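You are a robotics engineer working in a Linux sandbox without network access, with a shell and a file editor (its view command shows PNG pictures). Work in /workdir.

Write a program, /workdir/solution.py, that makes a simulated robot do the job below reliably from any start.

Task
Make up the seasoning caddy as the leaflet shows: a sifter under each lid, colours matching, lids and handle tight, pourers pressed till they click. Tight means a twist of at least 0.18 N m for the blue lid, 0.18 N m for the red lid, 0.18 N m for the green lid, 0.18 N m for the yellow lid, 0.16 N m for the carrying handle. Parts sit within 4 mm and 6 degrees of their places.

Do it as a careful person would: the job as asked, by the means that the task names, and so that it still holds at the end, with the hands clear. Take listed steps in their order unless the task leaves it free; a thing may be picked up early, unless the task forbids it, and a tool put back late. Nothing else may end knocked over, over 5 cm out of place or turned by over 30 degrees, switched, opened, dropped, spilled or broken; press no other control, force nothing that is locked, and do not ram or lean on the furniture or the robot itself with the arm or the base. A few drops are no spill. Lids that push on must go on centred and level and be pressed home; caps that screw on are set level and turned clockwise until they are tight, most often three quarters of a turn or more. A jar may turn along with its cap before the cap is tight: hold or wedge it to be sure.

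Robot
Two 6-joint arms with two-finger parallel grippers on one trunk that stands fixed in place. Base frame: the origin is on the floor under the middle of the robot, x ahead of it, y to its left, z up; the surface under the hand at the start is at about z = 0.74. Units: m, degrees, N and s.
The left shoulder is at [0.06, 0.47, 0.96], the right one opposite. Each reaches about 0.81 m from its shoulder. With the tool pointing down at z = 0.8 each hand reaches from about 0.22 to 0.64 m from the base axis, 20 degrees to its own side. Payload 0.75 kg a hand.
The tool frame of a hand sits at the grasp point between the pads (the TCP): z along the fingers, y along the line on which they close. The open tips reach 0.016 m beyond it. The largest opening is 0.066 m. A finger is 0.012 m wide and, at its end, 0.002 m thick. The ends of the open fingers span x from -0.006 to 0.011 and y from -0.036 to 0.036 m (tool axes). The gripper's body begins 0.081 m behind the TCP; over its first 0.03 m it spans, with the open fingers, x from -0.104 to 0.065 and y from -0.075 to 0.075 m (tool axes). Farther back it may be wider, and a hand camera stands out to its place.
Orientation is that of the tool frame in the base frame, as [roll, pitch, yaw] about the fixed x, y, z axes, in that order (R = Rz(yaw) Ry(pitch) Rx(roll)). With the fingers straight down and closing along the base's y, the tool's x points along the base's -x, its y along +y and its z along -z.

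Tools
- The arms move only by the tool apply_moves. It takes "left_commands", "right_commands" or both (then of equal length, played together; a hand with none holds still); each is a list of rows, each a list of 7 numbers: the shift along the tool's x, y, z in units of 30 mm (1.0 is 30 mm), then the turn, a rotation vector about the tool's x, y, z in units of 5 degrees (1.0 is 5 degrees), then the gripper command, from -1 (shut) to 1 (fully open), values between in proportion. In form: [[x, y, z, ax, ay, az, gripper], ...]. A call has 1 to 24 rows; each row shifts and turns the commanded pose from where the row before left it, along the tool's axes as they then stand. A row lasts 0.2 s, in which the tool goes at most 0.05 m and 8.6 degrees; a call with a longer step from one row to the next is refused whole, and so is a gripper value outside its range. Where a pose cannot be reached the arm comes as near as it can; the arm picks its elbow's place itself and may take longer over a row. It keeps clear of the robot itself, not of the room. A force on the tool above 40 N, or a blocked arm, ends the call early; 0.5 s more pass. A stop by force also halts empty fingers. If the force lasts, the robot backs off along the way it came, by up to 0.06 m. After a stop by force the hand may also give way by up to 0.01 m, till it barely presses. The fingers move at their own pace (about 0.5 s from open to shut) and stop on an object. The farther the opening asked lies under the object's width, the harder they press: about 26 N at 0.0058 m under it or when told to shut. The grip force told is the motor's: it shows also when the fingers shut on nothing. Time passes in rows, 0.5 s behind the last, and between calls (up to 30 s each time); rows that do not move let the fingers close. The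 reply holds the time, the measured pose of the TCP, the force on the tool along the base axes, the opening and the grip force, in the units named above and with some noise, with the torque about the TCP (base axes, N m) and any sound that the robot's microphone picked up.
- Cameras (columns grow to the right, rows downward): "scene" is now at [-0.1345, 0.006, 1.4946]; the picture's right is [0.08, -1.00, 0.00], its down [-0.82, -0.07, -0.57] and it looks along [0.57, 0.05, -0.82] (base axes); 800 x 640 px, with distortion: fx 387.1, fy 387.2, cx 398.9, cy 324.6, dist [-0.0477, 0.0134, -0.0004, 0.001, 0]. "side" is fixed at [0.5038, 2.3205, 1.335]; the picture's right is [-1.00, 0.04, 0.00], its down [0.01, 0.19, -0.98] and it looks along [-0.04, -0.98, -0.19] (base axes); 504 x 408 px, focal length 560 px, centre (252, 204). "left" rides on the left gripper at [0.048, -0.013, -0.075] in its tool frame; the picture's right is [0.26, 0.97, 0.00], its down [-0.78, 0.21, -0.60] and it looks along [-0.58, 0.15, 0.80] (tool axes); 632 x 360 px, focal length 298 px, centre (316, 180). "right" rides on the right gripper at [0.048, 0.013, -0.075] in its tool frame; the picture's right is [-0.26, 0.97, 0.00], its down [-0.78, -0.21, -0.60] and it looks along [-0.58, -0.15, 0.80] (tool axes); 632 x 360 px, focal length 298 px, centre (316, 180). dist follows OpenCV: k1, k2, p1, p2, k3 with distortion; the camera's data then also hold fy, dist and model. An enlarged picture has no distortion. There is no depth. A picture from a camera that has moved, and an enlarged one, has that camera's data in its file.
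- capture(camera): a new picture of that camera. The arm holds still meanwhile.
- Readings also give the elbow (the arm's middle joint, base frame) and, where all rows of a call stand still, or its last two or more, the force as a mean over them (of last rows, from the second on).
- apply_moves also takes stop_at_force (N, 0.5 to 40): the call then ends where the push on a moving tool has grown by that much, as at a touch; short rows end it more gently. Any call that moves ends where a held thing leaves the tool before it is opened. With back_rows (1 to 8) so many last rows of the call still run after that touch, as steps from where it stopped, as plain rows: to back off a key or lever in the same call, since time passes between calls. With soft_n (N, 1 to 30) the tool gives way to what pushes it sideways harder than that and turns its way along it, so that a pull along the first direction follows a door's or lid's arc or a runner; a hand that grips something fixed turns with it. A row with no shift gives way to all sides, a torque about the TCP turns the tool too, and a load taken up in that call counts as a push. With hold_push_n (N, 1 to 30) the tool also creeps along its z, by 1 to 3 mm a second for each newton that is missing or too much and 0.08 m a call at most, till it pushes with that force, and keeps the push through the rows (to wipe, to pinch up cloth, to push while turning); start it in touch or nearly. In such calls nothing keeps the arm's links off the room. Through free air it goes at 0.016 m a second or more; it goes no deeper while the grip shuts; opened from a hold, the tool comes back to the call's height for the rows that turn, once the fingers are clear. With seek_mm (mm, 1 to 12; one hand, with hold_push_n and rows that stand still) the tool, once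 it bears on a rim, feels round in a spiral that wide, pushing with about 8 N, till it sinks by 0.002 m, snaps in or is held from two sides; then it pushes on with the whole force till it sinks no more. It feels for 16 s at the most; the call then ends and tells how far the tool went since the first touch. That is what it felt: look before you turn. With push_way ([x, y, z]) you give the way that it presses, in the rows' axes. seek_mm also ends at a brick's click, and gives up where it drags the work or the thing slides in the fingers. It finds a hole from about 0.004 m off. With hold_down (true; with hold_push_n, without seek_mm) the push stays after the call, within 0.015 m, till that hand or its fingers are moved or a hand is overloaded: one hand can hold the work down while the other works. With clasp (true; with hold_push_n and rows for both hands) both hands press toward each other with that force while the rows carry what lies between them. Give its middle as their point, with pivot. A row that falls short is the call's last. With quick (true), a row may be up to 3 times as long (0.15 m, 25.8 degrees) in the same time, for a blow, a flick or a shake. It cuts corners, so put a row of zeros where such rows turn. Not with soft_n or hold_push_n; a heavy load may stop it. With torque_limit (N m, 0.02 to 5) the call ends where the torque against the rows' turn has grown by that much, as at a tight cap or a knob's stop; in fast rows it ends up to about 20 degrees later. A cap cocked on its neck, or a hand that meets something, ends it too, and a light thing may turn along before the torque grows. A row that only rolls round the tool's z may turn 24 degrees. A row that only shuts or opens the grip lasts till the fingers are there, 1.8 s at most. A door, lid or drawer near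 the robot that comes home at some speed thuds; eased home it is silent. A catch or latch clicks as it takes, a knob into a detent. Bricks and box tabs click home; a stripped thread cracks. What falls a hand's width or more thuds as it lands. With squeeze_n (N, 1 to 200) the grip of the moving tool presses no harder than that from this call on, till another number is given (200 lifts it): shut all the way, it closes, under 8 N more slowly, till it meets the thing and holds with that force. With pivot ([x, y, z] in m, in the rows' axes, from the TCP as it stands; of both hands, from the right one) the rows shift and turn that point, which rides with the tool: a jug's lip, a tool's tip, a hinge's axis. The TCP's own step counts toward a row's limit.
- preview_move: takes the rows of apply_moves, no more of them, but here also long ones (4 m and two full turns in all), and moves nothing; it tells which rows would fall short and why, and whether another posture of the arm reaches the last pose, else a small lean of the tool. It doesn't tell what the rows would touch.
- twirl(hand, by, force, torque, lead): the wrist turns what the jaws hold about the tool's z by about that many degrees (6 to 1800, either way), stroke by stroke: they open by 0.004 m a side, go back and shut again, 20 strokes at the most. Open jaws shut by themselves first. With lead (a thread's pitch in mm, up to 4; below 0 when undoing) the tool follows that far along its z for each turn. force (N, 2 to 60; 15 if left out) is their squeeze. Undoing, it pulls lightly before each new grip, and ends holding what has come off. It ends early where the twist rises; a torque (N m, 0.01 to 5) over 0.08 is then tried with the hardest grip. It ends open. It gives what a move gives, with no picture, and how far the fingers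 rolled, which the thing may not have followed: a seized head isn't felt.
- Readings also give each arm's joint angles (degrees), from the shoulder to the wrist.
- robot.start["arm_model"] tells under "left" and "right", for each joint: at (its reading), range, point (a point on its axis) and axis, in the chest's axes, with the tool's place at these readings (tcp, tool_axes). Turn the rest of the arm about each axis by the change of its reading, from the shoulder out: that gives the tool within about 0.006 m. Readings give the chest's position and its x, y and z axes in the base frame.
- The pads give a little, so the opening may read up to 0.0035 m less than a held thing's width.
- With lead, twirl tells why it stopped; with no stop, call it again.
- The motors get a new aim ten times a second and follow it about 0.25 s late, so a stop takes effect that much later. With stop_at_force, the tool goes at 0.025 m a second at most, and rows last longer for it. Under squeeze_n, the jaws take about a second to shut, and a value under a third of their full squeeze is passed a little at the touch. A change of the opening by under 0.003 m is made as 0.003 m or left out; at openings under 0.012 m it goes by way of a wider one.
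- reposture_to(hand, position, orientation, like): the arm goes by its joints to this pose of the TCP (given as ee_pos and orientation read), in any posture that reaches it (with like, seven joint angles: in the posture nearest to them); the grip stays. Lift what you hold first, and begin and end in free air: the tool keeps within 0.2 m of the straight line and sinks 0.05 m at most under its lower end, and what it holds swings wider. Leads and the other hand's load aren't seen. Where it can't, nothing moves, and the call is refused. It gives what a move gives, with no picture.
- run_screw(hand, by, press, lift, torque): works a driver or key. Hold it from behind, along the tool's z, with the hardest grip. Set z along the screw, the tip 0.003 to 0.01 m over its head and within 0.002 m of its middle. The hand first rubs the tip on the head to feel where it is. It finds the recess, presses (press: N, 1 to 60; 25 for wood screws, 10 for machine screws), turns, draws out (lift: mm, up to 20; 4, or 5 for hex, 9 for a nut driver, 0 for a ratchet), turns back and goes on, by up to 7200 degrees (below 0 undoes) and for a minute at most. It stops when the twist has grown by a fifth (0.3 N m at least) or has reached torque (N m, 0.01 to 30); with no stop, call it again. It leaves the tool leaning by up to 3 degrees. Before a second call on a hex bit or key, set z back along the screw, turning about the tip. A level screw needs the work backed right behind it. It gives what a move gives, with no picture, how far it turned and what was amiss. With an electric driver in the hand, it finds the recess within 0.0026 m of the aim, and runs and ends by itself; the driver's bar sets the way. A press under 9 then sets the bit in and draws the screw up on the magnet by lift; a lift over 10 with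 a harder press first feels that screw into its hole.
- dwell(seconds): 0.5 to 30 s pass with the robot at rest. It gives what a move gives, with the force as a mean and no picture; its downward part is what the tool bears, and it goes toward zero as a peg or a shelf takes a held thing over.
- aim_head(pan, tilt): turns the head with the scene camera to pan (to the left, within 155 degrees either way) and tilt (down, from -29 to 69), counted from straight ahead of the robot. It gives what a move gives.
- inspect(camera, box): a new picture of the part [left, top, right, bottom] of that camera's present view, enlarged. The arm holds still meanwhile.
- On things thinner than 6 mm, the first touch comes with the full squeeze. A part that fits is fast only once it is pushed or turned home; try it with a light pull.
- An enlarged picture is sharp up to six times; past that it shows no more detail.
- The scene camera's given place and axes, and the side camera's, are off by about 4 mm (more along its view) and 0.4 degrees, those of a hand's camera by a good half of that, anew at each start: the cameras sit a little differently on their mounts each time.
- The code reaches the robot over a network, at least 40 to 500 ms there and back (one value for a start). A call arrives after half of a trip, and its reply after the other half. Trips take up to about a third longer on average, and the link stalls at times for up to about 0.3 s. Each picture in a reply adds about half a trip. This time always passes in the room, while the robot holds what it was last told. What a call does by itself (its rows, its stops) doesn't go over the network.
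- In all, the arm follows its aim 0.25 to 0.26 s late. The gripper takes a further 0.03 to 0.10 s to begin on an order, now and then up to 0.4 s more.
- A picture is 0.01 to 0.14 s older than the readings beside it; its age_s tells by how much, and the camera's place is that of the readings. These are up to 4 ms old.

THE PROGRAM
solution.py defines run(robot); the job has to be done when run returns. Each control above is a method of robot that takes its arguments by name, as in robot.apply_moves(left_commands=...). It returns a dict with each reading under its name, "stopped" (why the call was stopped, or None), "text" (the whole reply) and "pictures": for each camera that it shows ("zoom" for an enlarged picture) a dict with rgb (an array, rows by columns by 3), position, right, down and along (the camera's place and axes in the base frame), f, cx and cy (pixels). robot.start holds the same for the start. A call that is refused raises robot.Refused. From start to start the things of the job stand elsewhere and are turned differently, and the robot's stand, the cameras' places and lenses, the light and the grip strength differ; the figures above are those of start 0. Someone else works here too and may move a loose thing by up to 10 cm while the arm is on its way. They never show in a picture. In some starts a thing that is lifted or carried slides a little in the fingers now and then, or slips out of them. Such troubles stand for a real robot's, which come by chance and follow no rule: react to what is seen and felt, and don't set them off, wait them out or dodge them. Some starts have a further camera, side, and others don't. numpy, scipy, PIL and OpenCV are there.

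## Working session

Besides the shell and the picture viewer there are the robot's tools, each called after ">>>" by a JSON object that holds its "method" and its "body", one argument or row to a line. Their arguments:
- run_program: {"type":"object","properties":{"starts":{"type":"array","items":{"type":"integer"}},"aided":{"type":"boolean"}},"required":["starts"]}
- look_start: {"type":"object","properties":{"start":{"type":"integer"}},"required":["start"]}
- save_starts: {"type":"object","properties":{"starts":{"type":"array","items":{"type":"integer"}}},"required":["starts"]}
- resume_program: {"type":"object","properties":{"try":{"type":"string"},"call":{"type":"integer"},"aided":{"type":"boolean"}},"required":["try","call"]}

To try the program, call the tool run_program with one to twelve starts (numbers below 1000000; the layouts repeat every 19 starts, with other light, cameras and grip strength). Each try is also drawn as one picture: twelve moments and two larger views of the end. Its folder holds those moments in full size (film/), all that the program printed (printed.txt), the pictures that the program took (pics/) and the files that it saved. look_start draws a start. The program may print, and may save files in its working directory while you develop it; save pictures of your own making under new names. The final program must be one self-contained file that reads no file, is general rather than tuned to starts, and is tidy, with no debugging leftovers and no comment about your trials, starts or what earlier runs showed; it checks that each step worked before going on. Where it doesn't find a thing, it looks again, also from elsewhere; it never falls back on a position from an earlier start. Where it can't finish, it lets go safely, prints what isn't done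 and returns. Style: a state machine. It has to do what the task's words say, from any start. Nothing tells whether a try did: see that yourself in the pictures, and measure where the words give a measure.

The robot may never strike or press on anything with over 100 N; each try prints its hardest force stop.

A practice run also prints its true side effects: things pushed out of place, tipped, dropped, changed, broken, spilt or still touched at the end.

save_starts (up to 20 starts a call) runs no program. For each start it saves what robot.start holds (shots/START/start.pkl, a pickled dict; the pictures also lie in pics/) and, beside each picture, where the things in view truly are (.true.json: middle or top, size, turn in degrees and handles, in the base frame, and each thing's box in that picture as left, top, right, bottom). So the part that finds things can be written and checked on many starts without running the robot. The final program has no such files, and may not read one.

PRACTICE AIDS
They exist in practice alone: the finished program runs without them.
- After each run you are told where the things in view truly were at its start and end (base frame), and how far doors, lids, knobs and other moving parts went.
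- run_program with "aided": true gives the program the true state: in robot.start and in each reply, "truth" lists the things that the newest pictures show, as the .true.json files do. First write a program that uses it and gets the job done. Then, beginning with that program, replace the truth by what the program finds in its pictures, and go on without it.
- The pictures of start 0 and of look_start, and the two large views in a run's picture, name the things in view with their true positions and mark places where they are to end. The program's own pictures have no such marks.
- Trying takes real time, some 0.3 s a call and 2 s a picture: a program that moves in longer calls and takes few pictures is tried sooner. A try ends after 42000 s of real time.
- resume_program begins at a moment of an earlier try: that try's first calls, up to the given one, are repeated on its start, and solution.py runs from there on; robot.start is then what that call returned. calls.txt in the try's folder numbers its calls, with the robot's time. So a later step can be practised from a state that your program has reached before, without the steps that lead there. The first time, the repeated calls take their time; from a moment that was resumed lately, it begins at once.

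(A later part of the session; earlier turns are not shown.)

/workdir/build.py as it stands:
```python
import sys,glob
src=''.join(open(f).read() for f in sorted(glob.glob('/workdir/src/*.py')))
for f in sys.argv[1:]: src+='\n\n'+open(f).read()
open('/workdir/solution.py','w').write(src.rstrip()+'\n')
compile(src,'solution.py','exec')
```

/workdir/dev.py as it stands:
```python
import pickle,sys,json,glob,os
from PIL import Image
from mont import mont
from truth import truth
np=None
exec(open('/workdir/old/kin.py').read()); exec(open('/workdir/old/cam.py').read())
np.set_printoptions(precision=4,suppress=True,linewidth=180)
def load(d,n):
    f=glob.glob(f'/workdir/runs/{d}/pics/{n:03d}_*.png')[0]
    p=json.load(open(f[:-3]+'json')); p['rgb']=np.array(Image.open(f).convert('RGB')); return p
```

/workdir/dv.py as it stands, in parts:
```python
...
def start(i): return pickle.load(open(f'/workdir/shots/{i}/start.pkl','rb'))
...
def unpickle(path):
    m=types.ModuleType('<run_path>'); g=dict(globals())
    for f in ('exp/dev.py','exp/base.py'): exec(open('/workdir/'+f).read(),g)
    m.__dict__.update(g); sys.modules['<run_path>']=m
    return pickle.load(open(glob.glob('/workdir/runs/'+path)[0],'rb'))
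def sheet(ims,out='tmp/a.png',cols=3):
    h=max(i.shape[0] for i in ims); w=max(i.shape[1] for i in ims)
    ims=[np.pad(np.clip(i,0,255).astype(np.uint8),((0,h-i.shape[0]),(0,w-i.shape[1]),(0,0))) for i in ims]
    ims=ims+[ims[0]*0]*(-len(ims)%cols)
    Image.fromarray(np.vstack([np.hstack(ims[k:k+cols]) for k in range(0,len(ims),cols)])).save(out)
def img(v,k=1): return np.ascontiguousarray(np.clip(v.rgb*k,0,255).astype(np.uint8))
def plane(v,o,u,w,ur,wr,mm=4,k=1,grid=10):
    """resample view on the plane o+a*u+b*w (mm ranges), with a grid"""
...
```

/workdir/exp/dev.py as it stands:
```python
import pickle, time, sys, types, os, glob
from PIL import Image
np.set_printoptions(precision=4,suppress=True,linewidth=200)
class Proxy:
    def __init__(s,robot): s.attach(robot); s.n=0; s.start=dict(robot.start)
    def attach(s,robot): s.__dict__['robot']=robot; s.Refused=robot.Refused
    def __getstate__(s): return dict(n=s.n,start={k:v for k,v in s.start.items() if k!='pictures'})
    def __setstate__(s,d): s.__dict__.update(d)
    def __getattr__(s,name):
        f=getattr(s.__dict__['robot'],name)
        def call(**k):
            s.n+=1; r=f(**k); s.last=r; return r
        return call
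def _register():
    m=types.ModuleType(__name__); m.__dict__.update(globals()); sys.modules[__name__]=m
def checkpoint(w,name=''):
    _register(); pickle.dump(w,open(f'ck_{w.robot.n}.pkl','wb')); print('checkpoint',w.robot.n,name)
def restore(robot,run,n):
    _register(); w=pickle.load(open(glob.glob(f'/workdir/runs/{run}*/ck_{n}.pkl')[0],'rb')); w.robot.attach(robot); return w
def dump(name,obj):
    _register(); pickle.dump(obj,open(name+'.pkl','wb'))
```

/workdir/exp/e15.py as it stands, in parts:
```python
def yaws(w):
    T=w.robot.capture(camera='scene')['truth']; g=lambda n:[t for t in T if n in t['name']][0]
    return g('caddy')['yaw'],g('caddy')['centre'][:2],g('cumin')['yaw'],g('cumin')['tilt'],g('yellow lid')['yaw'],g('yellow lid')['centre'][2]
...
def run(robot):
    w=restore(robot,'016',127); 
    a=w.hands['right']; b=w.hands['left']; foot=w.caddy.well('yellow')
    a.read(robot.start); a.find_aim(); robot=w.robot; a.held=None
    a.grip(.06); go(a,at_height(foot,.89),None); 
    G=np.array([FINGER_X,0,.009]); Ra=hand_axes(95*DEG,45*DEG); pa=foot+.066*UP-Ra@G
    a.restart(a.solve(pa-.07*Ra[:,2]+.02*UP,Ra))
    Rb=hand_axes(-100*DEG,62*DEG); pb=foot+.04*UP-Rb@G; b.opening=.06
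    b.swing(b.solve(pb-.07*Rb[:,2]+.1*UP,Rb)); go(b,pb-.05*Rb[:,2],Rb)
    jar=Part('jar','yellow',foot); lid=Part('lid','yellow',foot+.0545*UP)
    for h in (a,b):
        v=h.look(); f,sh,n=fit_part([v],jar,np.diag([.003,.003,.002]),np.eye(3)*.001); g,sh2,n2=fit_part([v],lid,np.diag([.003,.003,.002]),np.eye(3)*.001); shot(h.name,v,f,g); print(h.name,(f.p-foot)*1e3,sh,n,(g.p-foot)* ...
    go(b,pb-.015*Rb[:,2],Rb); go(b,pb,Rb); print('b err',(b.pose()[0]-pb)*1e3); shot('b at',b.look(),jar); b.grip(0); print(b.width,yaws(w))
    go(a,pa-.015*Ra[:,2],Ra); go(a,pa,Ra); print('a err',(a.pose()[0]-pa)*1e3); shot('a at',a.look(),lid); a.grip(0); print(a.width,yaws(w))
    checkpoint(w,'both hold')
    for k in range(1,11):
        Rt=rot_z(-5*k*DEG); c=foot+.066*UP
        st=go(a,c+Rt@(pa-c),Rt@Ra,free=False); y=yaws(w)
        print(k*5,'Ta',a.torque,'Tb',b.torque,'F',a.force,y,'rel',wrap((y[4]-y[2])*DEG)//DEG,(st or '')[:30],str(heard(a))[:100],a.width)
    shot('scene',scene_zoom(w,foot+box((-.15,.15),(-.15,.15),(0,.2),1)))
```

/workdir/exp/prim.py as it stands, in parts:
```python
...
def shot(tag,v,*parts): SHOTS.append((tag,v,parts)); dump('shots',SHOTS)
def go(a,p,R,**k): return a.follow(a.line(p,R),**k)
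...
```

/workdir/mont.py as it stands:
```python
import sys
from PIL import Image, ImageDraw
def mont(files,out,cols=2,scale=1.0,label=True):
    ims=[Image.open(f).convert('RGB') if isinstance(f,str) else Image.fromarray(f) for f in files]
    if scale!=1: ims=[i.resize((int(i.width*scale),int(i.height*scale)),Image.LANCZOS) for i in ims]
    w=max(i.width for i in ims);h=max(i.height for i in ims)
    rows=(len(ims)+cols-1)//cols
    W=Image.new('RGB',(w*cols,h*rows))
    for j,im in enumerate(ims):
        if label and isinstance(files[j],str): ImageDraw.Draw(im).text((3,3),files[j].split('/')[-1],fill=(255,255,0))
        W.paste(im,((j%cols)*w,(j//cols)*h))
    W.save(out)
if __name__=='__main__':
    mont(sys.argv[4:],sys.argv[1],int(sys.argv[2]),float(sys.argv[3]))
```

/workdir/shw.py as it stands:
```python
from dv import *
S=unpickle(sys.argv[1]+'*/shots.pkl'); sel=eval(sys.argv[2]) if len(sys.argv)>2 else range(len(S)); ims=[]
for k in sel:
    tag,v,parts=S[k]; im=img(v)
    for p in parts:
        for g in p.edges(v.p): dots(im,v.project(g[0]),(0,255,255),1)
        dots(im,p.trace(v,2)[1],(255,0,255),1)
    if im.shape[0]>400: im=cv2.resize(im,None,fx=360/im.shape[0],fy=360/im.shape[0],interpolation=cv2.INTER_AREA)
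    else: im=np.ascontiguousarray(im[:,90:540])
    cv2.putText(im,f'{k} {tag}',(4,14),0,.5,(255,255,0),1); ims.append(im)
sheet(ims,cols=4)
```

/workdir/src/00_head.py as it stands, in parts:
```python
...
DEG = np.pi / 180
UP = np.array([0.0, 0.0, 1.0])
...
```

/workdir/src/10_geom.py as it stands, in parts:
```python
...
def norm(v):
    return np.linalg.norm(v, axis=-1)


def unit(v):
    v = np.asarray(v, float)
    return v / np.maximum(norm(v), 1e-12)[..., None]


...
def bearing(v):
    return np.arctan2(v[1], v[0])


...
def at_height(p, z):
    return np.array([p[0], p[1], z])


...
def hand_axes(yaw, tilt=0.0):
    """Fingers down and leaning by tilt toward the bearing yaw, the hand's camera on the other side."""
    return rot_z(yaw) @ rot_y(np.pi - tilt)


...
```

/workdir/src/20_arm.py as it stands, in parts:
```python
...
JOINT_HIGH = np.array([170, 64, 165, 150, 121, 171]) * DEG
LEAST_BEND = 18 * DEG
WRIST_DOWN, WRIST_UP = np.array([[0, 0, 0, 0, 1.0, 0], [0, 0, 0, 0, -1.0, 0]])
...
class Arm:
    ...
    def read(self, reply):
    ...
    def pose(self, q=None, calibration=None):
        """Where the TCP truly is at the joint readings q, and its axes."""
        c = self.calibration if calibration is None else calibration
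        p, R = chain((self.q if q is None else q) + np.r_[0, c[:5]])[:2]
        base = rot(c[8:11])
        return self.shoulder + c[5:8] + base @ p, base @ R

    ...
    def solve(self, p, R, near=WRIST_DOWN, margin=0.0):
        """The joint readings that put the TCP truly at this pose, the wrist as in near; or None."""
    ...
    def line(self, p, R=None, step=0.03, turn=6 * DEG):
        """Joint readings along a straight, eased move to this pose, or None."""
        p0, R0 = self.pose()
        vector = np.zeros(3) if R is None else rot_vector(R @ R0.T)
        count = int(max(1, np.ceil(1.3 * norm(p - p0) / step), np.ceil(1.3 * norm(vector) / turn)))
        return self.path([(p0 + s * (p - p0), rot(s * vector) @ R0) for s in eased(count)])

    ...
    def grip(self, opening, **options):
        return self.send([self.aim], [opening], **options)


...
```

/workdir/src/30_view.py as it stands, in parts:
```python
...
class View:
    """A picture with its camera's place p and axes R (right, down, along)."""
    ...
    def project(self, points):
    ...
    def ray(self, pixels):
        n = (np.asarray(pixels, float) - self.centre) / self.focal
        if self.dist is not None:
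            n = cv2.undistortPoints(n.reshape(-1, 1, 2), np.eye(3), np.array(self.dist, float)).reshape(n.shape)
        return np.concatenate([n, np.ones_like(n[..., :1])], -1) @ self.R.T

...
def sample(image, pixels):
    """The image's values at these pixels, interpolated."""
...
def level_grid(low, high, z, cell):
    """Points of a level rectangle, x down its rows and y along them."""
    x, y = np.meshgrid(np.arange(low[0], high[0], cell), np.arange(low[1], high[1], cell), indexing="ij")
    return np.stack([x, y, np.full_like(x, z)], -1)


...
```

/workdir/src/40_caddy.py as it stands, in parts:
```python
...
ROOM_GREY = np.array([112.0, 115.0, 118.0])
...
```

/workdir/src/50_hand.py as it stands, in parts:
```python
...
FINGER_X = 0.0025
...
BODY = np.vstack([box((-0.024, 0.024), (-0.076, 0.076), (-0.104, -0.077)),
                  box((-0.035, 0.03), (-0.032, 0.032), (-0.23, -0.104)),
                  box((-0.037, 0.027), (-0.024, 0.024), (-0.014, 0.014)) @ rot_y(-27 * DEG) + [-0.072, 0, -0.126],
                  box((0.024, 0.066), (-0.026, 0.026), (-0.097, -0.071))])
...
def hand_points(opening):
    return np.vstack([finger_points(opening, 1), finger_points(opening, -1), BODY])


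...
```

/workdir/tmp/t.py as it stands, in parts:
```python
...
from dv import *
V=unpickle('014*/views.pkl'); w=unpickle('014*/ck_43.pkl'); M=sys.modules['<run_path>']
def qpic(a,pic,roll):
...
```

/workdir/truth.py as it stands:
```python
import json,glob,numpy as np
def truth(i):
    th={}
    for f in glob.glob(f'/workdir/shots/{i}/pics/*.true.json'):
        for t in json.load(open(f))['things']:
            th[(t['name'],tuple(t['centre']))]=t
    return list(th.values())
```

View /workdir/tmp/a.png

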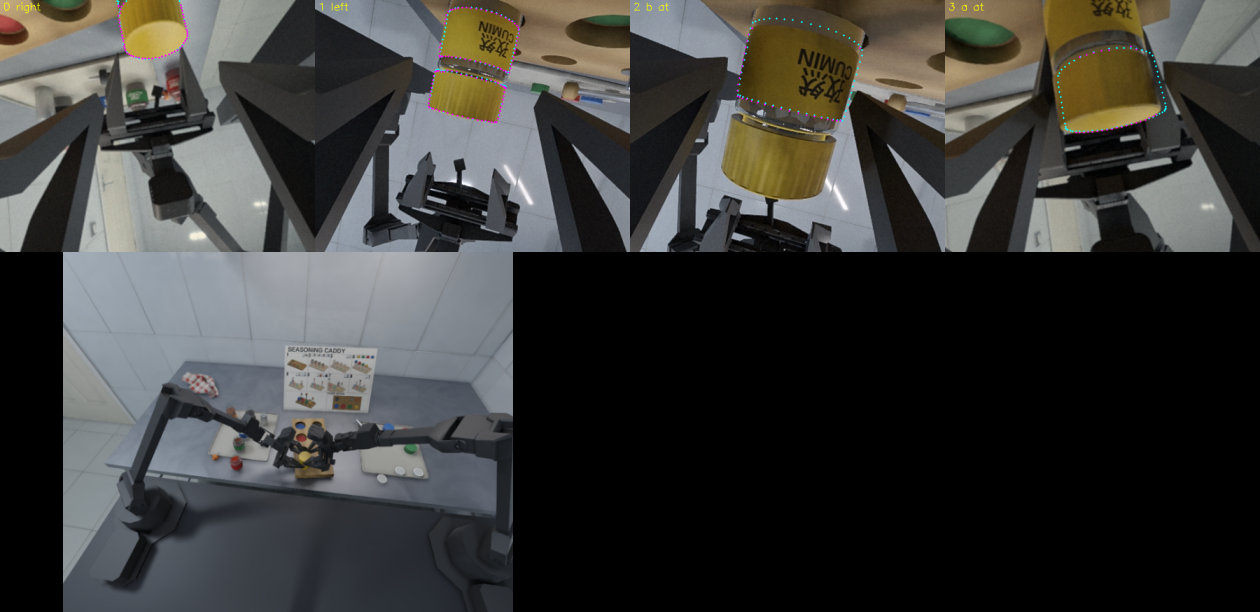

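```bash
cd /workdir && sed -i 's/hand_axes(95\*DEG,45\*DEG)/hand_axes(128*DEG,42*DEG)/; s/range(1,11)/range(1,10)/' exp/e15.py && python3 - <<'E'
s=open('exp/e15.py').read()
s=s.replace("        st=go(a,c+Rt","        if a.line(c+Rt@(pa-c),Rt@Ra) is None: break\n        st=go(a,c+Rt").replace("'F',a.force,y","'F',a.force,'az %.1f'%(bearing(a.pose()[1][:,2])/DEG),y")
s=s.replace("    shot('scene'","    a.grip(.06); b.grip(.06); print(yaws(w))\n    shot('scene'")
open('exp/e15.py','w').write(s)
E
python3 build.py exp/dev.py exp/base.py exp/prim.py exp/e15.py
```

```text
(no output)
```

>>> {"method": "resume_program", "body": {
  "try": "020_start0",
  "call": 342,
  "aided": true
}}

```text
start 0: the program ran to its end; ended at 605 s after 40 calls; force stops 0; side effects: none; picture: runs/024_start0/film.png
truly, at the start (base frame, m): bamboo caddy middle [0.448, -0.01, 0.761], turned -170.0 degrees; salt jar middle [0.466, 0.286, 0.779], turned 54.0 degrees; sifter middle [0.468, -0.296, 0.749], turned -125.0 degrees; chilli jar middle [0.309, 0.276, 0.775], turned -66.0 degrees; sifter middle [0.37, -0.37, 0.749], turned 69.0 degrees; pepper jar middle [0.398, 0.29, 0.779], turned -90.0 degrees; sifter middle [0.372, -0.442, 0.749], turned 88.0 degrees; cumin jar middle [0.488, 0.375, 0.779], turned -90.0 degrees; sifter middle [0.328, -0.295, 0.745], turned 90.0 degrees; soy cruet middle [0.555, 0.277, 0.796], turned 126.0 degrees; vinegar cruet middle [0.561, 0.371, 0.796], turned -94.0 degrees; toothpick holder middle [0.555, 0.214, 0.774], turned -81.0 degrees; blue lid middle [0.592, -0.358, 0.755], turned -87.0 degrees; red lid middle [0.573, -0.435, 0.755], turned -90.0 degrees; green lid middle [0.488, -0.435, 0.755], turned -90.0 degrees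; yellow lid middle [0.515, -0.372, 0.755], turned 86.0 degrees
truly, at the end (base frame, m): bamboo caddy middle [0.456, -0.009, 0.761], turned -171.0 degrees; salt jar middle [0.466, 0.286, 0.779], turned 54.0 degrees; chilli jar middle [0.309, 0.276, 0.775], turned -66.0 degrees; sifter middle [0.37, -0.37, 0.749], turned 69.0 degrees; pepper jar middle [0.398, 0.29, 0.779], turned -90.0 degrees; sifter middle [0.372, -0.442, 0.749], turned 88.0 degrees; cumin jar middle [0.343, 0.01, 0.787], turned -120.0 degrees; sifter middle [0.328, -0.295, 0.745], turned 90.0 degrees; soy cruet middle [0.555, 0.277, 0.796], turned 126.0 degrees; vinegar cruet middle [0.561, 0.371, 0.796], turned -94.0 degrees; toothpick holder middle [0.555, 0.214, 0.774], turned -81.0 degrees; blue lid middle [0.592, -0.358, 0.755], turned -87.0 degrees; red lid middle [0.573, -0.435, 0.755], turned -90.0 degrees; green lid middle [0.488, -0.435, 0.755], turned -90.0 degrees; yellow lid middle [0.343, 0.01, 0.818], turned -159.0 degrees; black pourer middle [0.438, 0.195, 0.757], turned -103.0 degrees
right [-1.4771  0.5653  0.5343] 0.06666666666666667 2 [-1.2539 -0.2779 54.1795] 0.9811320754716981 52
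left [-0.9065 -5.1151 -0.3032] 0.65625 42 [-0.6739 -0.8691 53.3859] 0.75 45
b err [-1.5846  1.0101 -0.9976]
0.0448 (-170.0, [0.448, -0.01], -118.0, 0, -151.0, 0.818)
a err [ 9.05   -5.8251 10.0089]
0.0455 (-171.0, [0.449, -0.01], -118.0, 1, -151.0, 0.818)
checkpoint 145 both hold
5 Ta [-0.05  0.13  0.83] Tb [-0.12  0.01 -0.08] F [ 8.6 -0.5  5. ] az 122.5 (-171.0, [0.449, -0.01], -118.0, 1, -152.0, 0.818) rel -34.0  [] 0.0455
10 Ta [-0.17  0.27  0.74] Tb [-0.12  0.01 -0.08] F [ 6.2 -3.8  6.6] az 117.7 (-171.0, [0.449, -0.01], -118.0, 1, -152.0, 0.818) rel -34.0  [] 0.0451
15 Ta [-0.19  0.4   0.9 ] Tb [-0.12  0.01 -0.08] F [ 4.2 -7.9  8.6] az 113.3 (-171.0, [0.449, -0.01], -118.0, 1, -153.0, 0.818) rel -36.0  [] 0.0448
20 Ta [-0.13  0.47  1.02] Tb [-0.12  0.01 -0.08] F [ 4.1 -9.2  9. ] az 108.5 (-171.0, [0.449, -0.01], -118.0, 1, -154.0, 0.818) rel -36.0  [] 0.0448
25 Ta [-0.13  0.34  1.02] Tb [-0.12  0.01 -0.08] F [  2.1 -11.2  10.6] az 103.5 (-171.0, [0.449, -0.01], -119.0, 2, -156.0, 0.819) rel -37.0  [] 0.0448
30 Ta [-0.15  0.57  0.91] Tb [-0.12  0.01 -0.08] F [  0.8 -13.1  12.1] az 97.8 (-171.0, [0.451, -0.009], -119.0, 3, -156.0, 0.819) rel -37.0  [] 0.0433
35 Ta [-0.1   0.62  1.07] Tb [-0.12  0.01 -0.08] F [ -0.8 -17.8  16.5] az 93.2 (-171.0, [0.452, -0.009], -119.0, 4, -157.0, 0.819) rel -39.0  [] 0.0425
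40 Ta [-0.09  0.5   0.63] Tb [-0.12  0.01 -0.08] F [ -2.4 -15.5  16.7] az 88.0 (-171.0, [0.454, -0.008], -120.0, 6, -158.0, 0.82) rel -39.0  [] 0.0411
45 Ta [0.1  0.61 0.65] Tb [-0.12  0.01 -0.08] F [ -3.9 -16.1  21.4] az 82.4 (-171.0, [0.455, -0.008], -120.0, 9, -159.0, 0.82) rel -39.0  [] 0.0389
(-171.0, [0.456, -0.009], -120.0, 0, -159.0, 0.818)
```

```bash
cd /workdir && python3 - <<'E'
from dv import *
from scipy.spatial import cKDTree
for r in ('023','024'):
    w=unpickle(r+'*/ck_145.pkl'); a,b=w.hands['right'],w.hands['left']
    P=lambda h,o: h.pose()[0]+hand_points(o)@h.pose()[1].T
    A,B=P(a,.06),P(b,.046); d,i=cKDTree(B).query(A); k=d.argmin(); print(r,d.min(),hand_points(.06)[k],hand_points(.046)[i[k]],a.q/DEG,(a.aim-a.q)/DEG,b.q/DEG,a.force,a.reply['right_elbow'])
    m=np.arange(len(A))>=len(A)-len(BODY); print(' body',d[m].min())
E
grep -n "" runs/024_start0/calls.txt | tail -42 | head -20 | tr '\n' ';'; python3 shw.py 024 "[3,4]"
```

```text
023 0.00039665776779295033 [ 0.0077 -0.03    0.016 ] [-0.0093  0.0319 -0.005 ] [  50.0702   35.2049   98.2832   69.3013   30.284  -102.    ] [ 0.6187 -0.3454 -0.9814  0.3771 -0.0002 -0.0346] [-42.3965  43.0845 102.0466 -97.7201  50.2469 139.3   ] [ -4.2 -10.    5.8] [0.202, -0.3001, 1.1711]
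 body 0.05530562695380487
024 0.0021328368458697284 [-0.0036 -0.03    0.013 ] [-0.0171  0.023  -0.03  ] [  45.7632   45.341    74.6519   46.6747   61.716  -104.8   ] [ 1.4182  0.2273 -0.7191  0.4343 -0.9619 -0.2269] [-42.3165  43.2076 102.1109 -97.8955  50.4042 139.7   ] [ -5.4 -12.7  11.6] [0.238, -0.2871, 1.1292]
 body 0.04861552243327315
341:341 556.0 s dwell;342:342 557.3 s dwell;343:343 559.0 s apply_moves;344:344 560.5 s apply_moves;345:345 564.8 s reposture_to;346:346 570.4 s apply_moves;347:347 572.6 s apply_moves;348:348 574.3 s apply_moves;349:349 574.6 s capture;350:350 575.0 s capture;351:351 576.4 s apply_moves;352:352 577.4 s apply_moves;353:353 577.6 s capture;354:354 579.5 s apply_moves;355:355 579.8 s capture;356:356 581.3 s apply_moves;357:357 582.2 s apply_moves;358:358 582.5 s capture;359:359 584.3 s apply_moves;360:360 584.6 s capture;
```

View /workdir/tmp/a.png

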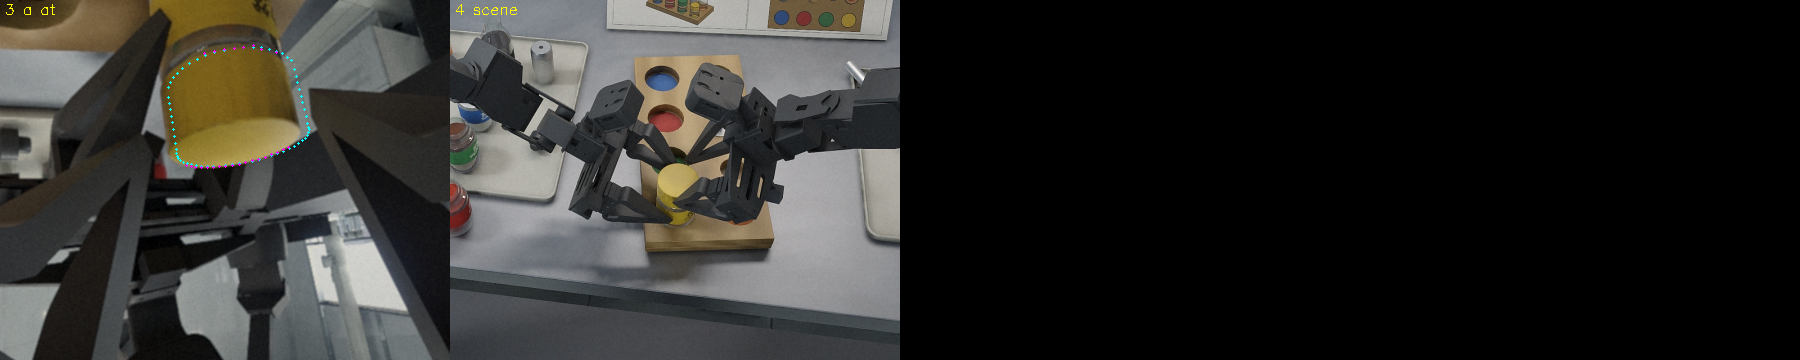

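```bash
cd /workdir && sed -i 's/LEAST_BEND = 18/LEAST_BEND = 10/' src/20_arm.py && python3 - <<'E'
from dv import *
from scipy.spatial import cKDTree
J=np.array([.335,.009,.752]); G=np.array([FINGER_X,0,.009])
for thb,zb in ((55,.028),(60,.028),(50,.026),(60,.034)):
  Rb=hand_axes(-100*DEG,thb*DEG); B=J+zb*UP-Rb@G+hand_points(.045)@Rb.T; t=cKDTree(B)
  for tha in (30,40,50):
    out=[]
    for az in (0,10,15,20,25):
        Ra=hand_axes((80+az)*DEG,tha*DEG); A=J+.069*UP-Ra@G+hand_points(.056)@Ra.T; d=t.query(A)[0]; out.append((int(1e3*d[:-len(BODY)].min()),int(1e3*d[-len(BODY):].min())))
    print(thb,zb,tha,'low %.3f'%B[:,2].min(),out)
s=open('exp/e15.py').read()
s=s.replace('hand_axes(128*DEG,42*DEG); pa=foot+.066','hand_axes(96*DEG,35*DEG); pa=foot+.069').replace('62*DEG); pb=foot+.04*','57*DEG); pb=foot+.028*').replace('range(1,10)','range(1,9)').replace('-5*k','-4*k').replace('k*5,','k*4,').replace("'az %.1f'","'q5 %.0f'%(a.q[4]/DEG),'az %.1f'")
s=s.replace("    a.grip(.06); b.grip(.06)","    print(a.reply['text'][-400:])\n    a.grip(.06); b.grip(.06)")
open('exp/e15.py','w').write(s)
E
python3 build.py exp/dev.py exp/base.py exp/prim.py exp/e15.py
```

```text
55 0.028 30 low 0.772 [(10, 16), (7, 16), (6, 15), (3, 15), (1, 15)]
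55 0.028 40 low 0.772 [(11, 37), (8, 33), (5, 32), (3, 31), (1, 30)]
55 0.028 50 low 0.772 [(12, 59), (8, 55), (5, 53), (3, 51), (2, 49)]
60 0.028 30 low 0.765 [(13, 28), (9, 26), (8, 25), (6, 24), (4, 24)]
60 0.028 40 low 0.765 [(14, 51), (10, 48), (9, 47), (6, 45), (4, 44)]
60 0.028 50 low 0.765 [(14, 72), (11, 69), (9, 67), (7, 65), (5, 63)]
50 0.026 30 low 0.770 [(9, 13), (5, 14), (3, 14), (1, 13), (1, 13)]
50 0.026 40 low 0.770 [(10, 24), (5, 22), (3, 21), (1, 20), (2, 20)]
50 0.026 50 low 0.770 [(10, 46), (5, 42), (3, 40), (2, 38), (1, 36)]
60 0.034 30 low 0.771 [(9, 25), (6, 22), (4, 21), (2, 20), (1, 20)]
60 0.034 40 low 0.771 [(10, 48), (6, 45), (4, 43), (2, 42), (2, 41)]
60 0.034 50 low 0.771 [(9, 69), (7, 66), (5, 64), (4, 62), (1, 59)]
```

>>> {"method": "resume_program", "body": {
  "try": "020_start0",
  "call": 342,
  "aided": true
}}

```text
start 0: the program ran to its end; ended at 600 s after 38 calls; force stops 0; side effects: none; picture: runs/025_start0/film.png
truly, at the start (base frame, m): bamboo caddy middle [0.448, -0.01, 0.761], turned -170.0 degrees; salt jar middle [0.466, 0.286, 0.779], turned 54.0 degrees; sifter middle [0.468, -0.296, 0.749], turned -125.0 degrees; chilli jar middle [0.309, 0.276, 0.775], turned -66.0 degrees; sifter middle [0.37, -0.37, 0.749], turned 69.0 degrees; pepper jar middle [0.398, 0.29, 0.779], turned -90.0 degrees; sifter middle [0.372, -0.442, 0.749], turned 88.0 degrees; cumin jar middle [0.488, 0.375, 0.779], turned -90.0 degrees; sifter middle [0.328, -0.295, 0.745], turned 90.0 degrees; soy cruet middle [0.555, 0.277, 0.796], turned 126.0 degrees; vinegar cruet middle [0.561, 0.371, 0.796], turned -94.0 degrees; toothpick holder middle [0.555, 0.214, 0.774], turned -81.0 degrees; blue lid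 middle [0.592, -0.358, 0.755], turned -87.0 degrees; red lid middle [0.573, -0.435, 0.755], turned -90.0 degrees; green lid middle [0.488, -0.435, 0.755], turned -90.0 degrees; yellow lid middle [0.515, -0.372, 0.755], turned 86.0 degrees
truly, at the end (base frame, m): bamboo caddy middle [0.445, -0.012, 0.761], turned -170.0 degrees; salt jar middle [0.466, 0.286, 0.779], turned 54.0 degrees; chilli jar middle [0.309, 0.276, 0.775], turned -66.0 degrees; sifter middle [0.37, -0.37, 0.749], turned 69.0 degrees; pepper jar middle [0.398, 0.29, 0.779], turned -90.0 degrees; sifter middle [0.372, -0.442, 0.749], turned 88.0 degrees; cumin jar middle [0.331, 0.005, 0.787], turned -119.0 degrees; sifter middle [0.328, -0.295, 0.745], turned 90.0 degrees; soy cruet middle [0.555, 0.277, 0.796], turned 126.0 degrees; vinegar cruet middle [0.561, 0.371, 0.796], turned -94.0 degrees; toothpick holder middle [0.555, 0.214, 0.774], turned -81.0 degrees; blue lid middle [0.592, -0.358, 0.755], turned -87.0 degrees; red lid middle [0.573, -0.435, 0.755], turned -90.0 degrees; green lid middle [0.488, -0.435, 0.755], turned -90.0 degrees; yellow lid middle [0.331, 0.005, 0.818], turned -157.0 degrees; black pourer middle [0.438, 0.195, 0.757], turned -103.0 degrees
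right [-0.426   1.1227  0.3878] 0.1 3 [-0.7861 -0.6464 53.6955] 0.9803921568627451 50
left [-0.9107 -5.1519 -0.1451] 0.703125 45 [-0.5569 -0.2134 53.3351] 0.7333333333333333 44
b err [-1.7004  1.3811 -1.2812]
0.0448 (-170.0, [0.448, -0.01], -118.0, 0, -151.0, 0.818)
a err [-0.6006 -1.0172 -1.8603]
0.0459 (-170.0, [0.448, -0.01], -118.0, 0, -151.0, 0.818)
checkpoint 145 both hold
4 Ta [0.09 0.06 0.42] Tb [ 0.02  0.02 -0.1 ] F [ 8.3  9.1 -5.5] q5 30 az 92.4 (-170.0, [0.448, -0.01], -118.0, 0, -152.0, 0.818) rel -34.0  [] 0.0459
8 Ta [0.04 0.01 0.37] Tb [ 0.02  0.02 -0.1 ] F [ 8.   8.6 -5.6] q5 27 az 88.5 (-170.0, [0.448, -0.011], -118.0, 0, -152.0, 0.818) rel -34.0  [] 0.0455
12 Ta [-0.19 -0.17  0.55] Tb [ 0.02  0.02 -0.1 ] F [ 6.2  7.2 -5.1] q5 24 az 84.5 (-170.0, [0.448, -0.011], -118.0, 0, -153.0, 0.818) rel -36.0  [] 0.0451
16 Ta [ 0.03 -0.12  0.58] Tb [ 0.02  0.02 -0.1 ] F [ 7.6  9.4 -6.2] q5 21 az 80.3 (-170.0, [0.448, -0.011], -119.0, 0, -154.0, 0.818) rel -36.0  [] 0.0451
20 Ta [0.02 0.09 0.63] Tb [ 0.02  0.02 -0.1 ] F [ 9.2 10.1 -7. ] q5 19 az 76.3 (-170.0, [0.447, -0.011], -119.0, 1, -155.0, 0.818) rel -36.0  [] 0.0451
24 Ta [-0.02  0.02  0.51] Tb [ 0.02  0.02 -0.1 ] F [ 8.2 11.2 -7.5] q5 17 az 72.5 (-170.0, [0.447, -0.011], -119.0, 1, -156.0, 0.819) rel -37.0  [] 0.0455
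28 Ta [-0.02  0.12  0.36] Tb [ 0.02  0.02 -0.1 ] F [ 9.1 11.3 -5.9] q5 15 az 68.2 (-170.0, [0.447, -0.011], -119.0, 1, -157.0, 0.819) rel -39.0  [] 0.0451
32 Ta [0.08 0.29 0.46] Tb [ 0.02  0.02 -0.1 ] F [ 8.2 12.  -6.9] q5 14 az 64.5 (-170.0, [0.445, -0.012], -120.0, 2, -157.0, 0.819) rel -37.0  [] 0.0448
 [8.2, 12.0, -6.9]
right_ft_torque: [0.08, 0.29, 0.46]
right_grip_width: 0.0448
right_grip_force: 22.4
right_joint angles: [60.5, 31.5, 0.0, 98.8, 6.8, 13.6, -10.1]
right_elbow: [0.1619, -0.2889, 1.1849]
right joints allow a turn about the tool's z of: [180.0, -170.0]
chest position: [-0.0001, 0.0002, 0.96]
chest axes: [[1.0, 0.0, 0.0], [0.0, 1.0, 0.0], [0.0, 0.0, 1.0]]
head pan, tilt: [8.0, 50.1]
(-170.0, [0.445, -0.012], -119.0, 0, -157.0, 0.818)
```

```bash
cd /workdir
python3 - <<'E'
from dv import *
V=unpickle('014*/views.pkl'); print(type(V)); 
it=V.items() if isinstance(V,dict) else [(x[0],x[1]) for x in V]
ims=[]
for k,v in it:
    print(k,end='; ')
    v=v[0] if isinstance(v,(tuple,list)) else v
    if 'pourer' in str(k) or 'handle' in str(k):
        im=img(v); cv2.putText(im,str(k),(4,14),0,.5,(255,255,0),1); ims.append(np.ascontiguousarray(im[:,60:560]))
sheet(ims,cols=3)
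E
```

```text
<class 'dict'>
trayL; trayR; z pepper jar; z salt jar; z soy cruet; z vinegar cruet; z toothpick holder; z sifter; z yellow lid; pepper jar 0; pepper jar 1.2; chilli jar 0; chilli jar 1.2; soy cruet 0; soy cruet 1.2; toothpick holder 0; toothpick holder 1.2; pourer0 -1.2; pourer0 0; pourer0 1.2; pourer1 -1.2; pourer1 0; pourer1 1.2; sifter 0; sifter 1.2; yellow lid 0; yellow lid 1.2; handle -1; handle 0; handle 1; hand0; hand1; hand2; 
```

View /workdir/tmp/a.png

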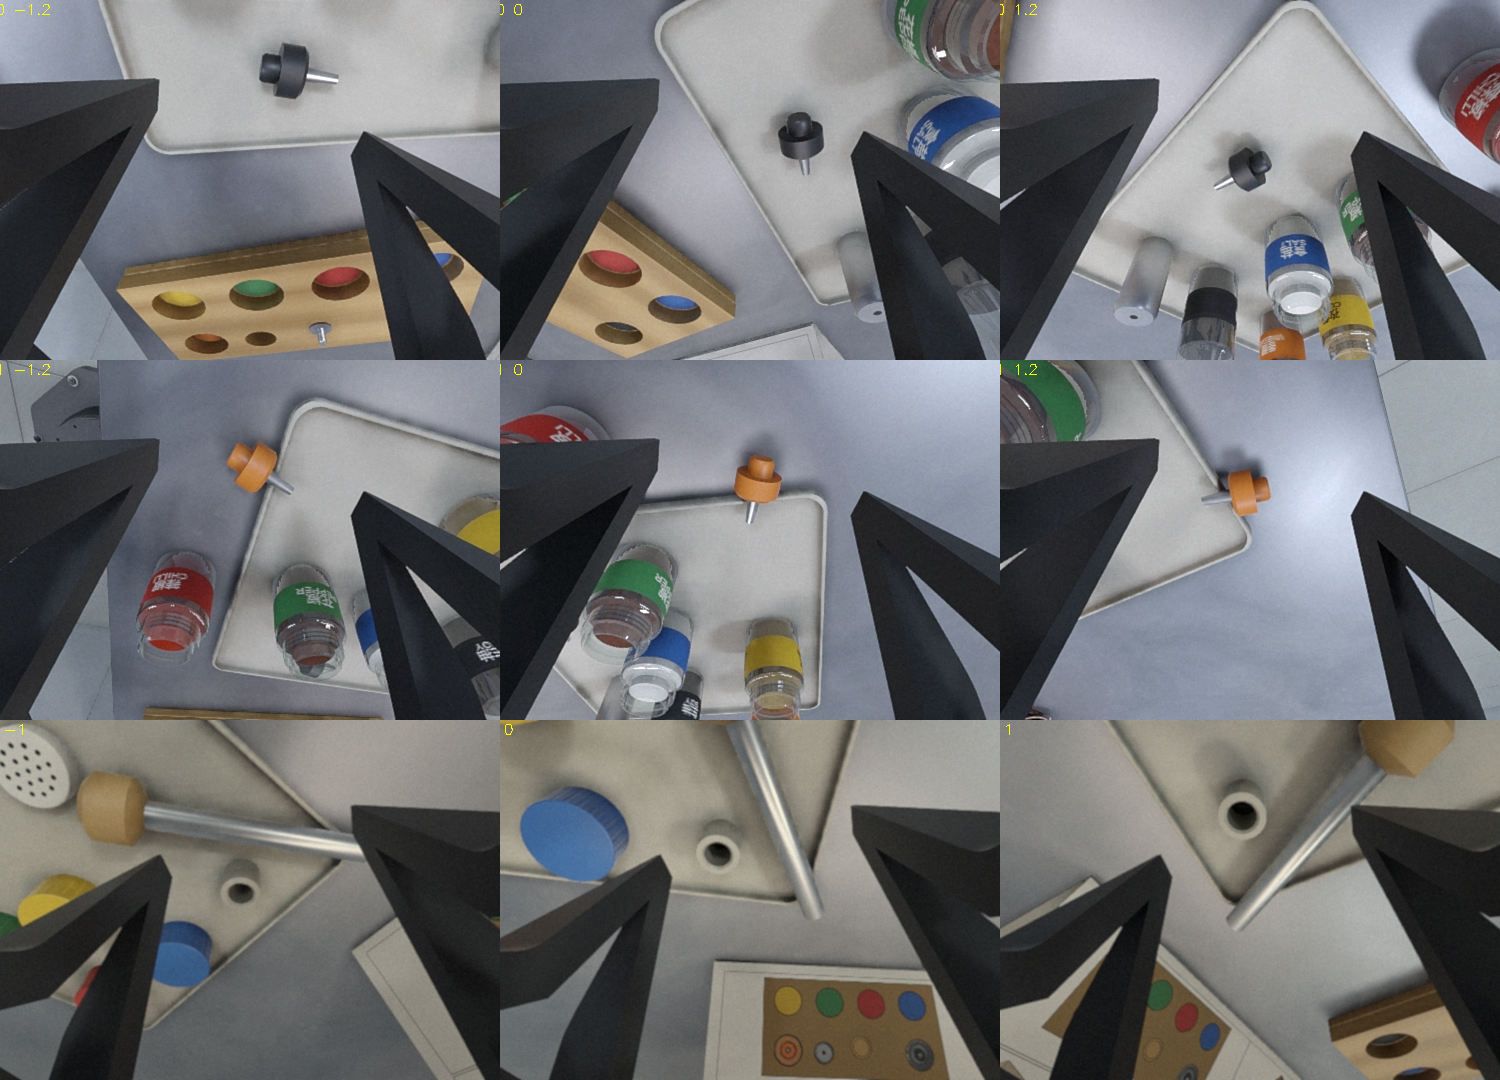

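```bash
cd /workdir && python3 - <<'E'
from dv import *
V=unpickle('014*/views.pkl'); V={k:(v[0] if isinstance(v,(tuple,list)) else v) for k,v in V.items()}
def tri(obs):
    A=np.zeros((3,3)); b=np.zeros(3)
    for k,px in obs:
        v=V[k]; d=unit(v.ray(np.array(px,float)+[60,0])); M=np.eye(3)-np.outer(d,d); A+=M; b+=M@v.p
    return np.linalg.solve(A,b)
c0=tri([('pourer0 -1.2',(290,70)),('pourer0 0',(301,139)),('pourer0 1.2',(247,170))]); t0=tri([('pourer0 -1.2',(338,79)),('pourer0 0',(306,173)),('pourer0 1.2',(215,186))])
c1=tri([('pourer1 -1.2',(257,109)),('pourer1 0',(257,126)),('pourer1 1.2',(243,133))]); t1=tri([('pourer1 -1.2',(292,131)),('pourer1 0',(250,162)),('pourer1 1.2',(203,141))])
k=tri([('handle -1',(110,88)),('handle 1',(405,8))]); e=tri([('handle 0',(316,195)),('handle 1',(233,205))])
print(c0,t0,c1,t1,k,e,norm(k-e))
ims=[]
for name,c,t in (('pourer0',c0,t0),('pourer1',c1,t1)):
    u=unit(at_height(t-c,0)); 
    for s in ('-1.2','0','1.2'):
        ims.append(plane(V[f'{name} {s}'],c,u,np.cross(UP,u),(-25,35),(-18,18),8,k=1.3,grid=5))
u=unit(k-e); wv=np.cross(UP,u)
ims.append(plane(V['handle -1'],k,u,wv,(-35,25),(-18,18),8,grid=5)); ims.append(plane(V['handle 0'],e,u,wv,(-10,50),(-18,18),8,grid=5)); ims.append(plane(V['handle 1'],e,u,wv,(-10,50),(-18,18),8,grid=5))
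sheet(ims,cols=3)
E
```

```text
[0.429  0.2092 0.7569] [0.4539 0.2033 0.7562] [0.3289 0.3776 0.7541] [0.3519 0.3707 0.7558] [ 0.5042 -0.2837  0.7603] [ 0.6254 -0.2121  0.7566] 0.14073467234254106
```

View /workdir/tmp/a.png

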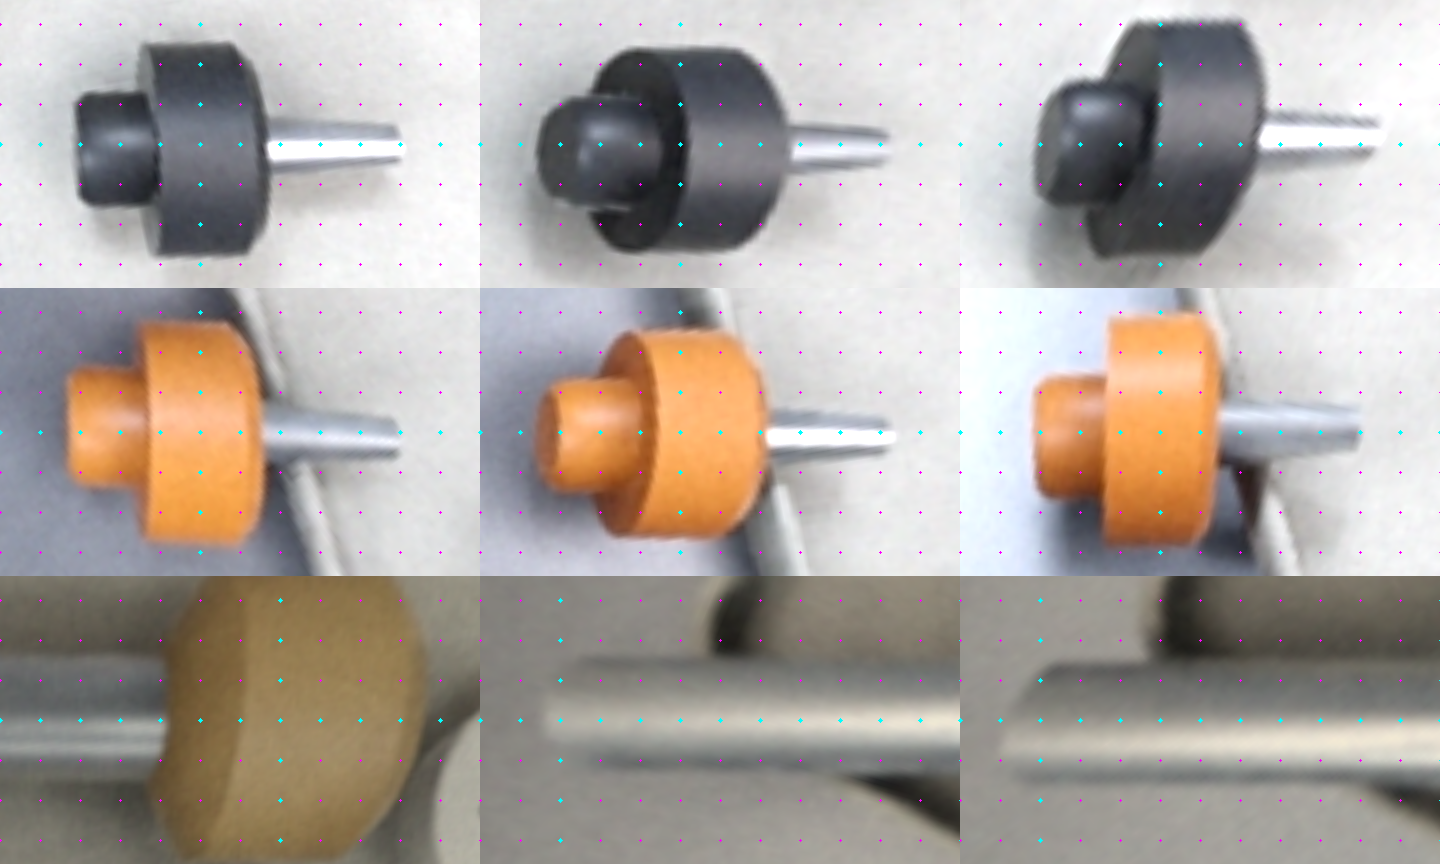

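```bash
cd /workdir && cat truth.py | head -20; python3 - <<'E'
from dv import *
SL,SR=np.array([.06,.47]),np.array([.06,-.47])
for i in range(19):
    T=truth(i); T=T if isinstance(T,list) else list(T.values())
    c=[t for t in T if 'caddy' in t['name']][0]
    d=lambda key,S:[norm(np.array(t['centre'][:2])-S) for t in T if any(k in t['name'] for k in key)]
    f=lambda v:'%d:%.2f-%.2f'%(len(v),min(v),max(v)) if v else '-'
    print(i,np.round(c['centre'][:2],2),int(c['yaw']),'jar',f(d(['jar'],SL)),'cru',f(d(['cruet'],SL)),'hol',f(d(['holder'],SL)),'sif',f(d(['sifter'],SR)),'lid',f(d(['lid'],SR)),'pour',f(d(['pourer'],SL)),'tilt',[(t['name'],t['tilt']) for t in T if t.get('tilt',0)>3 and 'pourer' not in t['name']])
E
```

```text
import json,glob,numpy as np
def truth(i):
    th={}
    for f in glob.glob(f'/workdir/shots/{i}/pics/*.true.json'):
        for t in json.load(open(f))['things']:
            th[(t['name'],tuple(t['centre']))]=t
    return list(th.values())
0 [ 0.45 -0.01] -170 jar 4:0.32-0.45 cru 2:0.51-0.53 hol 1:0.56-0.56 sif 4:0.31-0.44 lid 4:0.43-0.54 pour - tilt []
1 [0.45 0.16] -177 jar 4:0.32-0.46 cru 2:0.50-0.52 hol 1:0.53-0.53 sif 4:0.36-0.46 lid 4:0.48-0.55 pour - tilt []
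2 [0.43 0.01] -126 jar 4:0.33-0.48 cru 2:0.52-0.54 hol 1:0.57-0.57 sif 4:0.35-0.42 lid 4:0.44-0.56 pour - tilt []
3 [0.44 0.16] 173 jar 4:0.27-0.44 cru 2:0.53-0.62 hol 1:0.55-0.55 sif 4:0.42-0.57 lid 4:0.49-0.61 pour - tilt []
4 [0.45 0.16] -161 jar 4:0.26-0.43 cru 2:0.50-0.61 hol 1:0.50-0.50 sif 4:0.31-0.50 lid 4:0.47-0.60 pour - tilt []
5 [0.47 0.01] -83 jar 4:0.24-0.41 cru 2:0.47-0.56 hol 1:0.51-0.51 sif 4:0.29-0.47 lid 4:0.37-0.46 pour - tilt []
6 [0.49 0.09] 162 jar 4:0.37-0.48 cru 2:0.54-0.56 hol 1:0.57-0.57 sif 4:0.39-0.59 lid 4:0.48-0.57 pour - tilt []
7 [0.5  0.03] 75 jar 4:0.39-0.51 cru 2:0.55-0.58 hol 1:0.58-0.58 sif 4:0.40-0.61 lid 4:0.47-0.57 pour - tilt []
8 [ 0.42 -0.03] -107 jar 4:0.24-0.44 cru 2:0.48-0.51 hol 1:0.55-0.55 sif 4:0.29-0.45 lid 4:0.37-0.46 pour - tilt []
9 [ 0.51 -0.02] 170 jar 4:0.31-0.52 cru 2:0.58-0.61 hol 1:0.63-0.63 sif 4:0.36-0.55 lid 4:0.48-0.56 pour - tilt []
10 [0.45 0.12] -13 jar 4:0.27-0.44 cru 2:0.52-0.52 hol 1:0.52-0.52 sif 4:0.40-0.58 lid 4:0.43-0.57 pour - tilt []
11 [0.43 0.14] 77 jar 4:0.31-0.43 cru 2:0.48-0.51 hol 1:0.53-0.53 sif 4:0.38-0.49 lid 4:0.45-0.56 pour - tilt []
12 [0.5  0.07] -36 jar 4:0.37-0.50 cru 2:0.55-0.57 hol 1:0.57-0.57 sif 4:0.43-0.61 lid 4:0.38-0.58 pour - tilt []
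13 [ 0.45 -0.03] 41 jar 4:0.33-0.50 cru 2:0.53-0.55 hol 1:0.47-0.47 sif 4:0.36-0.51 lid 4:0.42-0.51 pour - tilt []
14 [0.49 0.07] -90 jar 4:0.37-0.48 cru 2:0.55-0.57 hol 1:0.56-0.56 sif 4:0.35-0.59 lid 4:0.50-0.59 pour - tilt []
15 [0.49 0.17] 8 jar 4:0.31-0.49 cru 2:0.55-0.58 hol 1:0.57-0.57 sif 4:0.42-0.67 lid 4:0.52-0.60 pour - tilt []
16 [0.53 0.01] -88 jar 4:0.39-0.52 cru 2:0.57-0.58 hol 1:0.59-0.59 sif 4:0.36-0.59 lid 4:0.46-0.55 pour - tilt []
17 [ 0.46 -0.03] -89 jar 4:0.35-0.50 cru 2:0.50-0.51 hol 1:0.57-0.57 sif 4:0.34-0.40 lid 4:0.44-0.54 pour - tilt []
18 [0.45 0.02] -49 jar 4:0.34-0.46 cru 2:0.51-0.52 hol 1:0.58-0.58 sif 4:0.32-0.39 lid 4:0.43-0.54 pour - tilt []
```

```bash
cd /workdir && python3 - <<'E'
from dv import *
ims=[]
for i in range(19):
    v=View(start(i)['pictures']['scene']); v.rgb=v.raw*np.float32(ROOM_GREY/np.median(v.raw.reshape(-1,3),0))
    g=level_grid((.15,-.62),(.85,.72),.745,.0028)[::-1,::-1]
    im=np.ascontiguousarray(np.clip(sample(v.rgb,v.project(g)),0,255).astype(np.uint8)); cv2.putText(im,str(i),(4,16),0,.6,(255,255,0),2); ims.append(im)
sheet(ims,cols=4)
E
```

```text
(no output)
```

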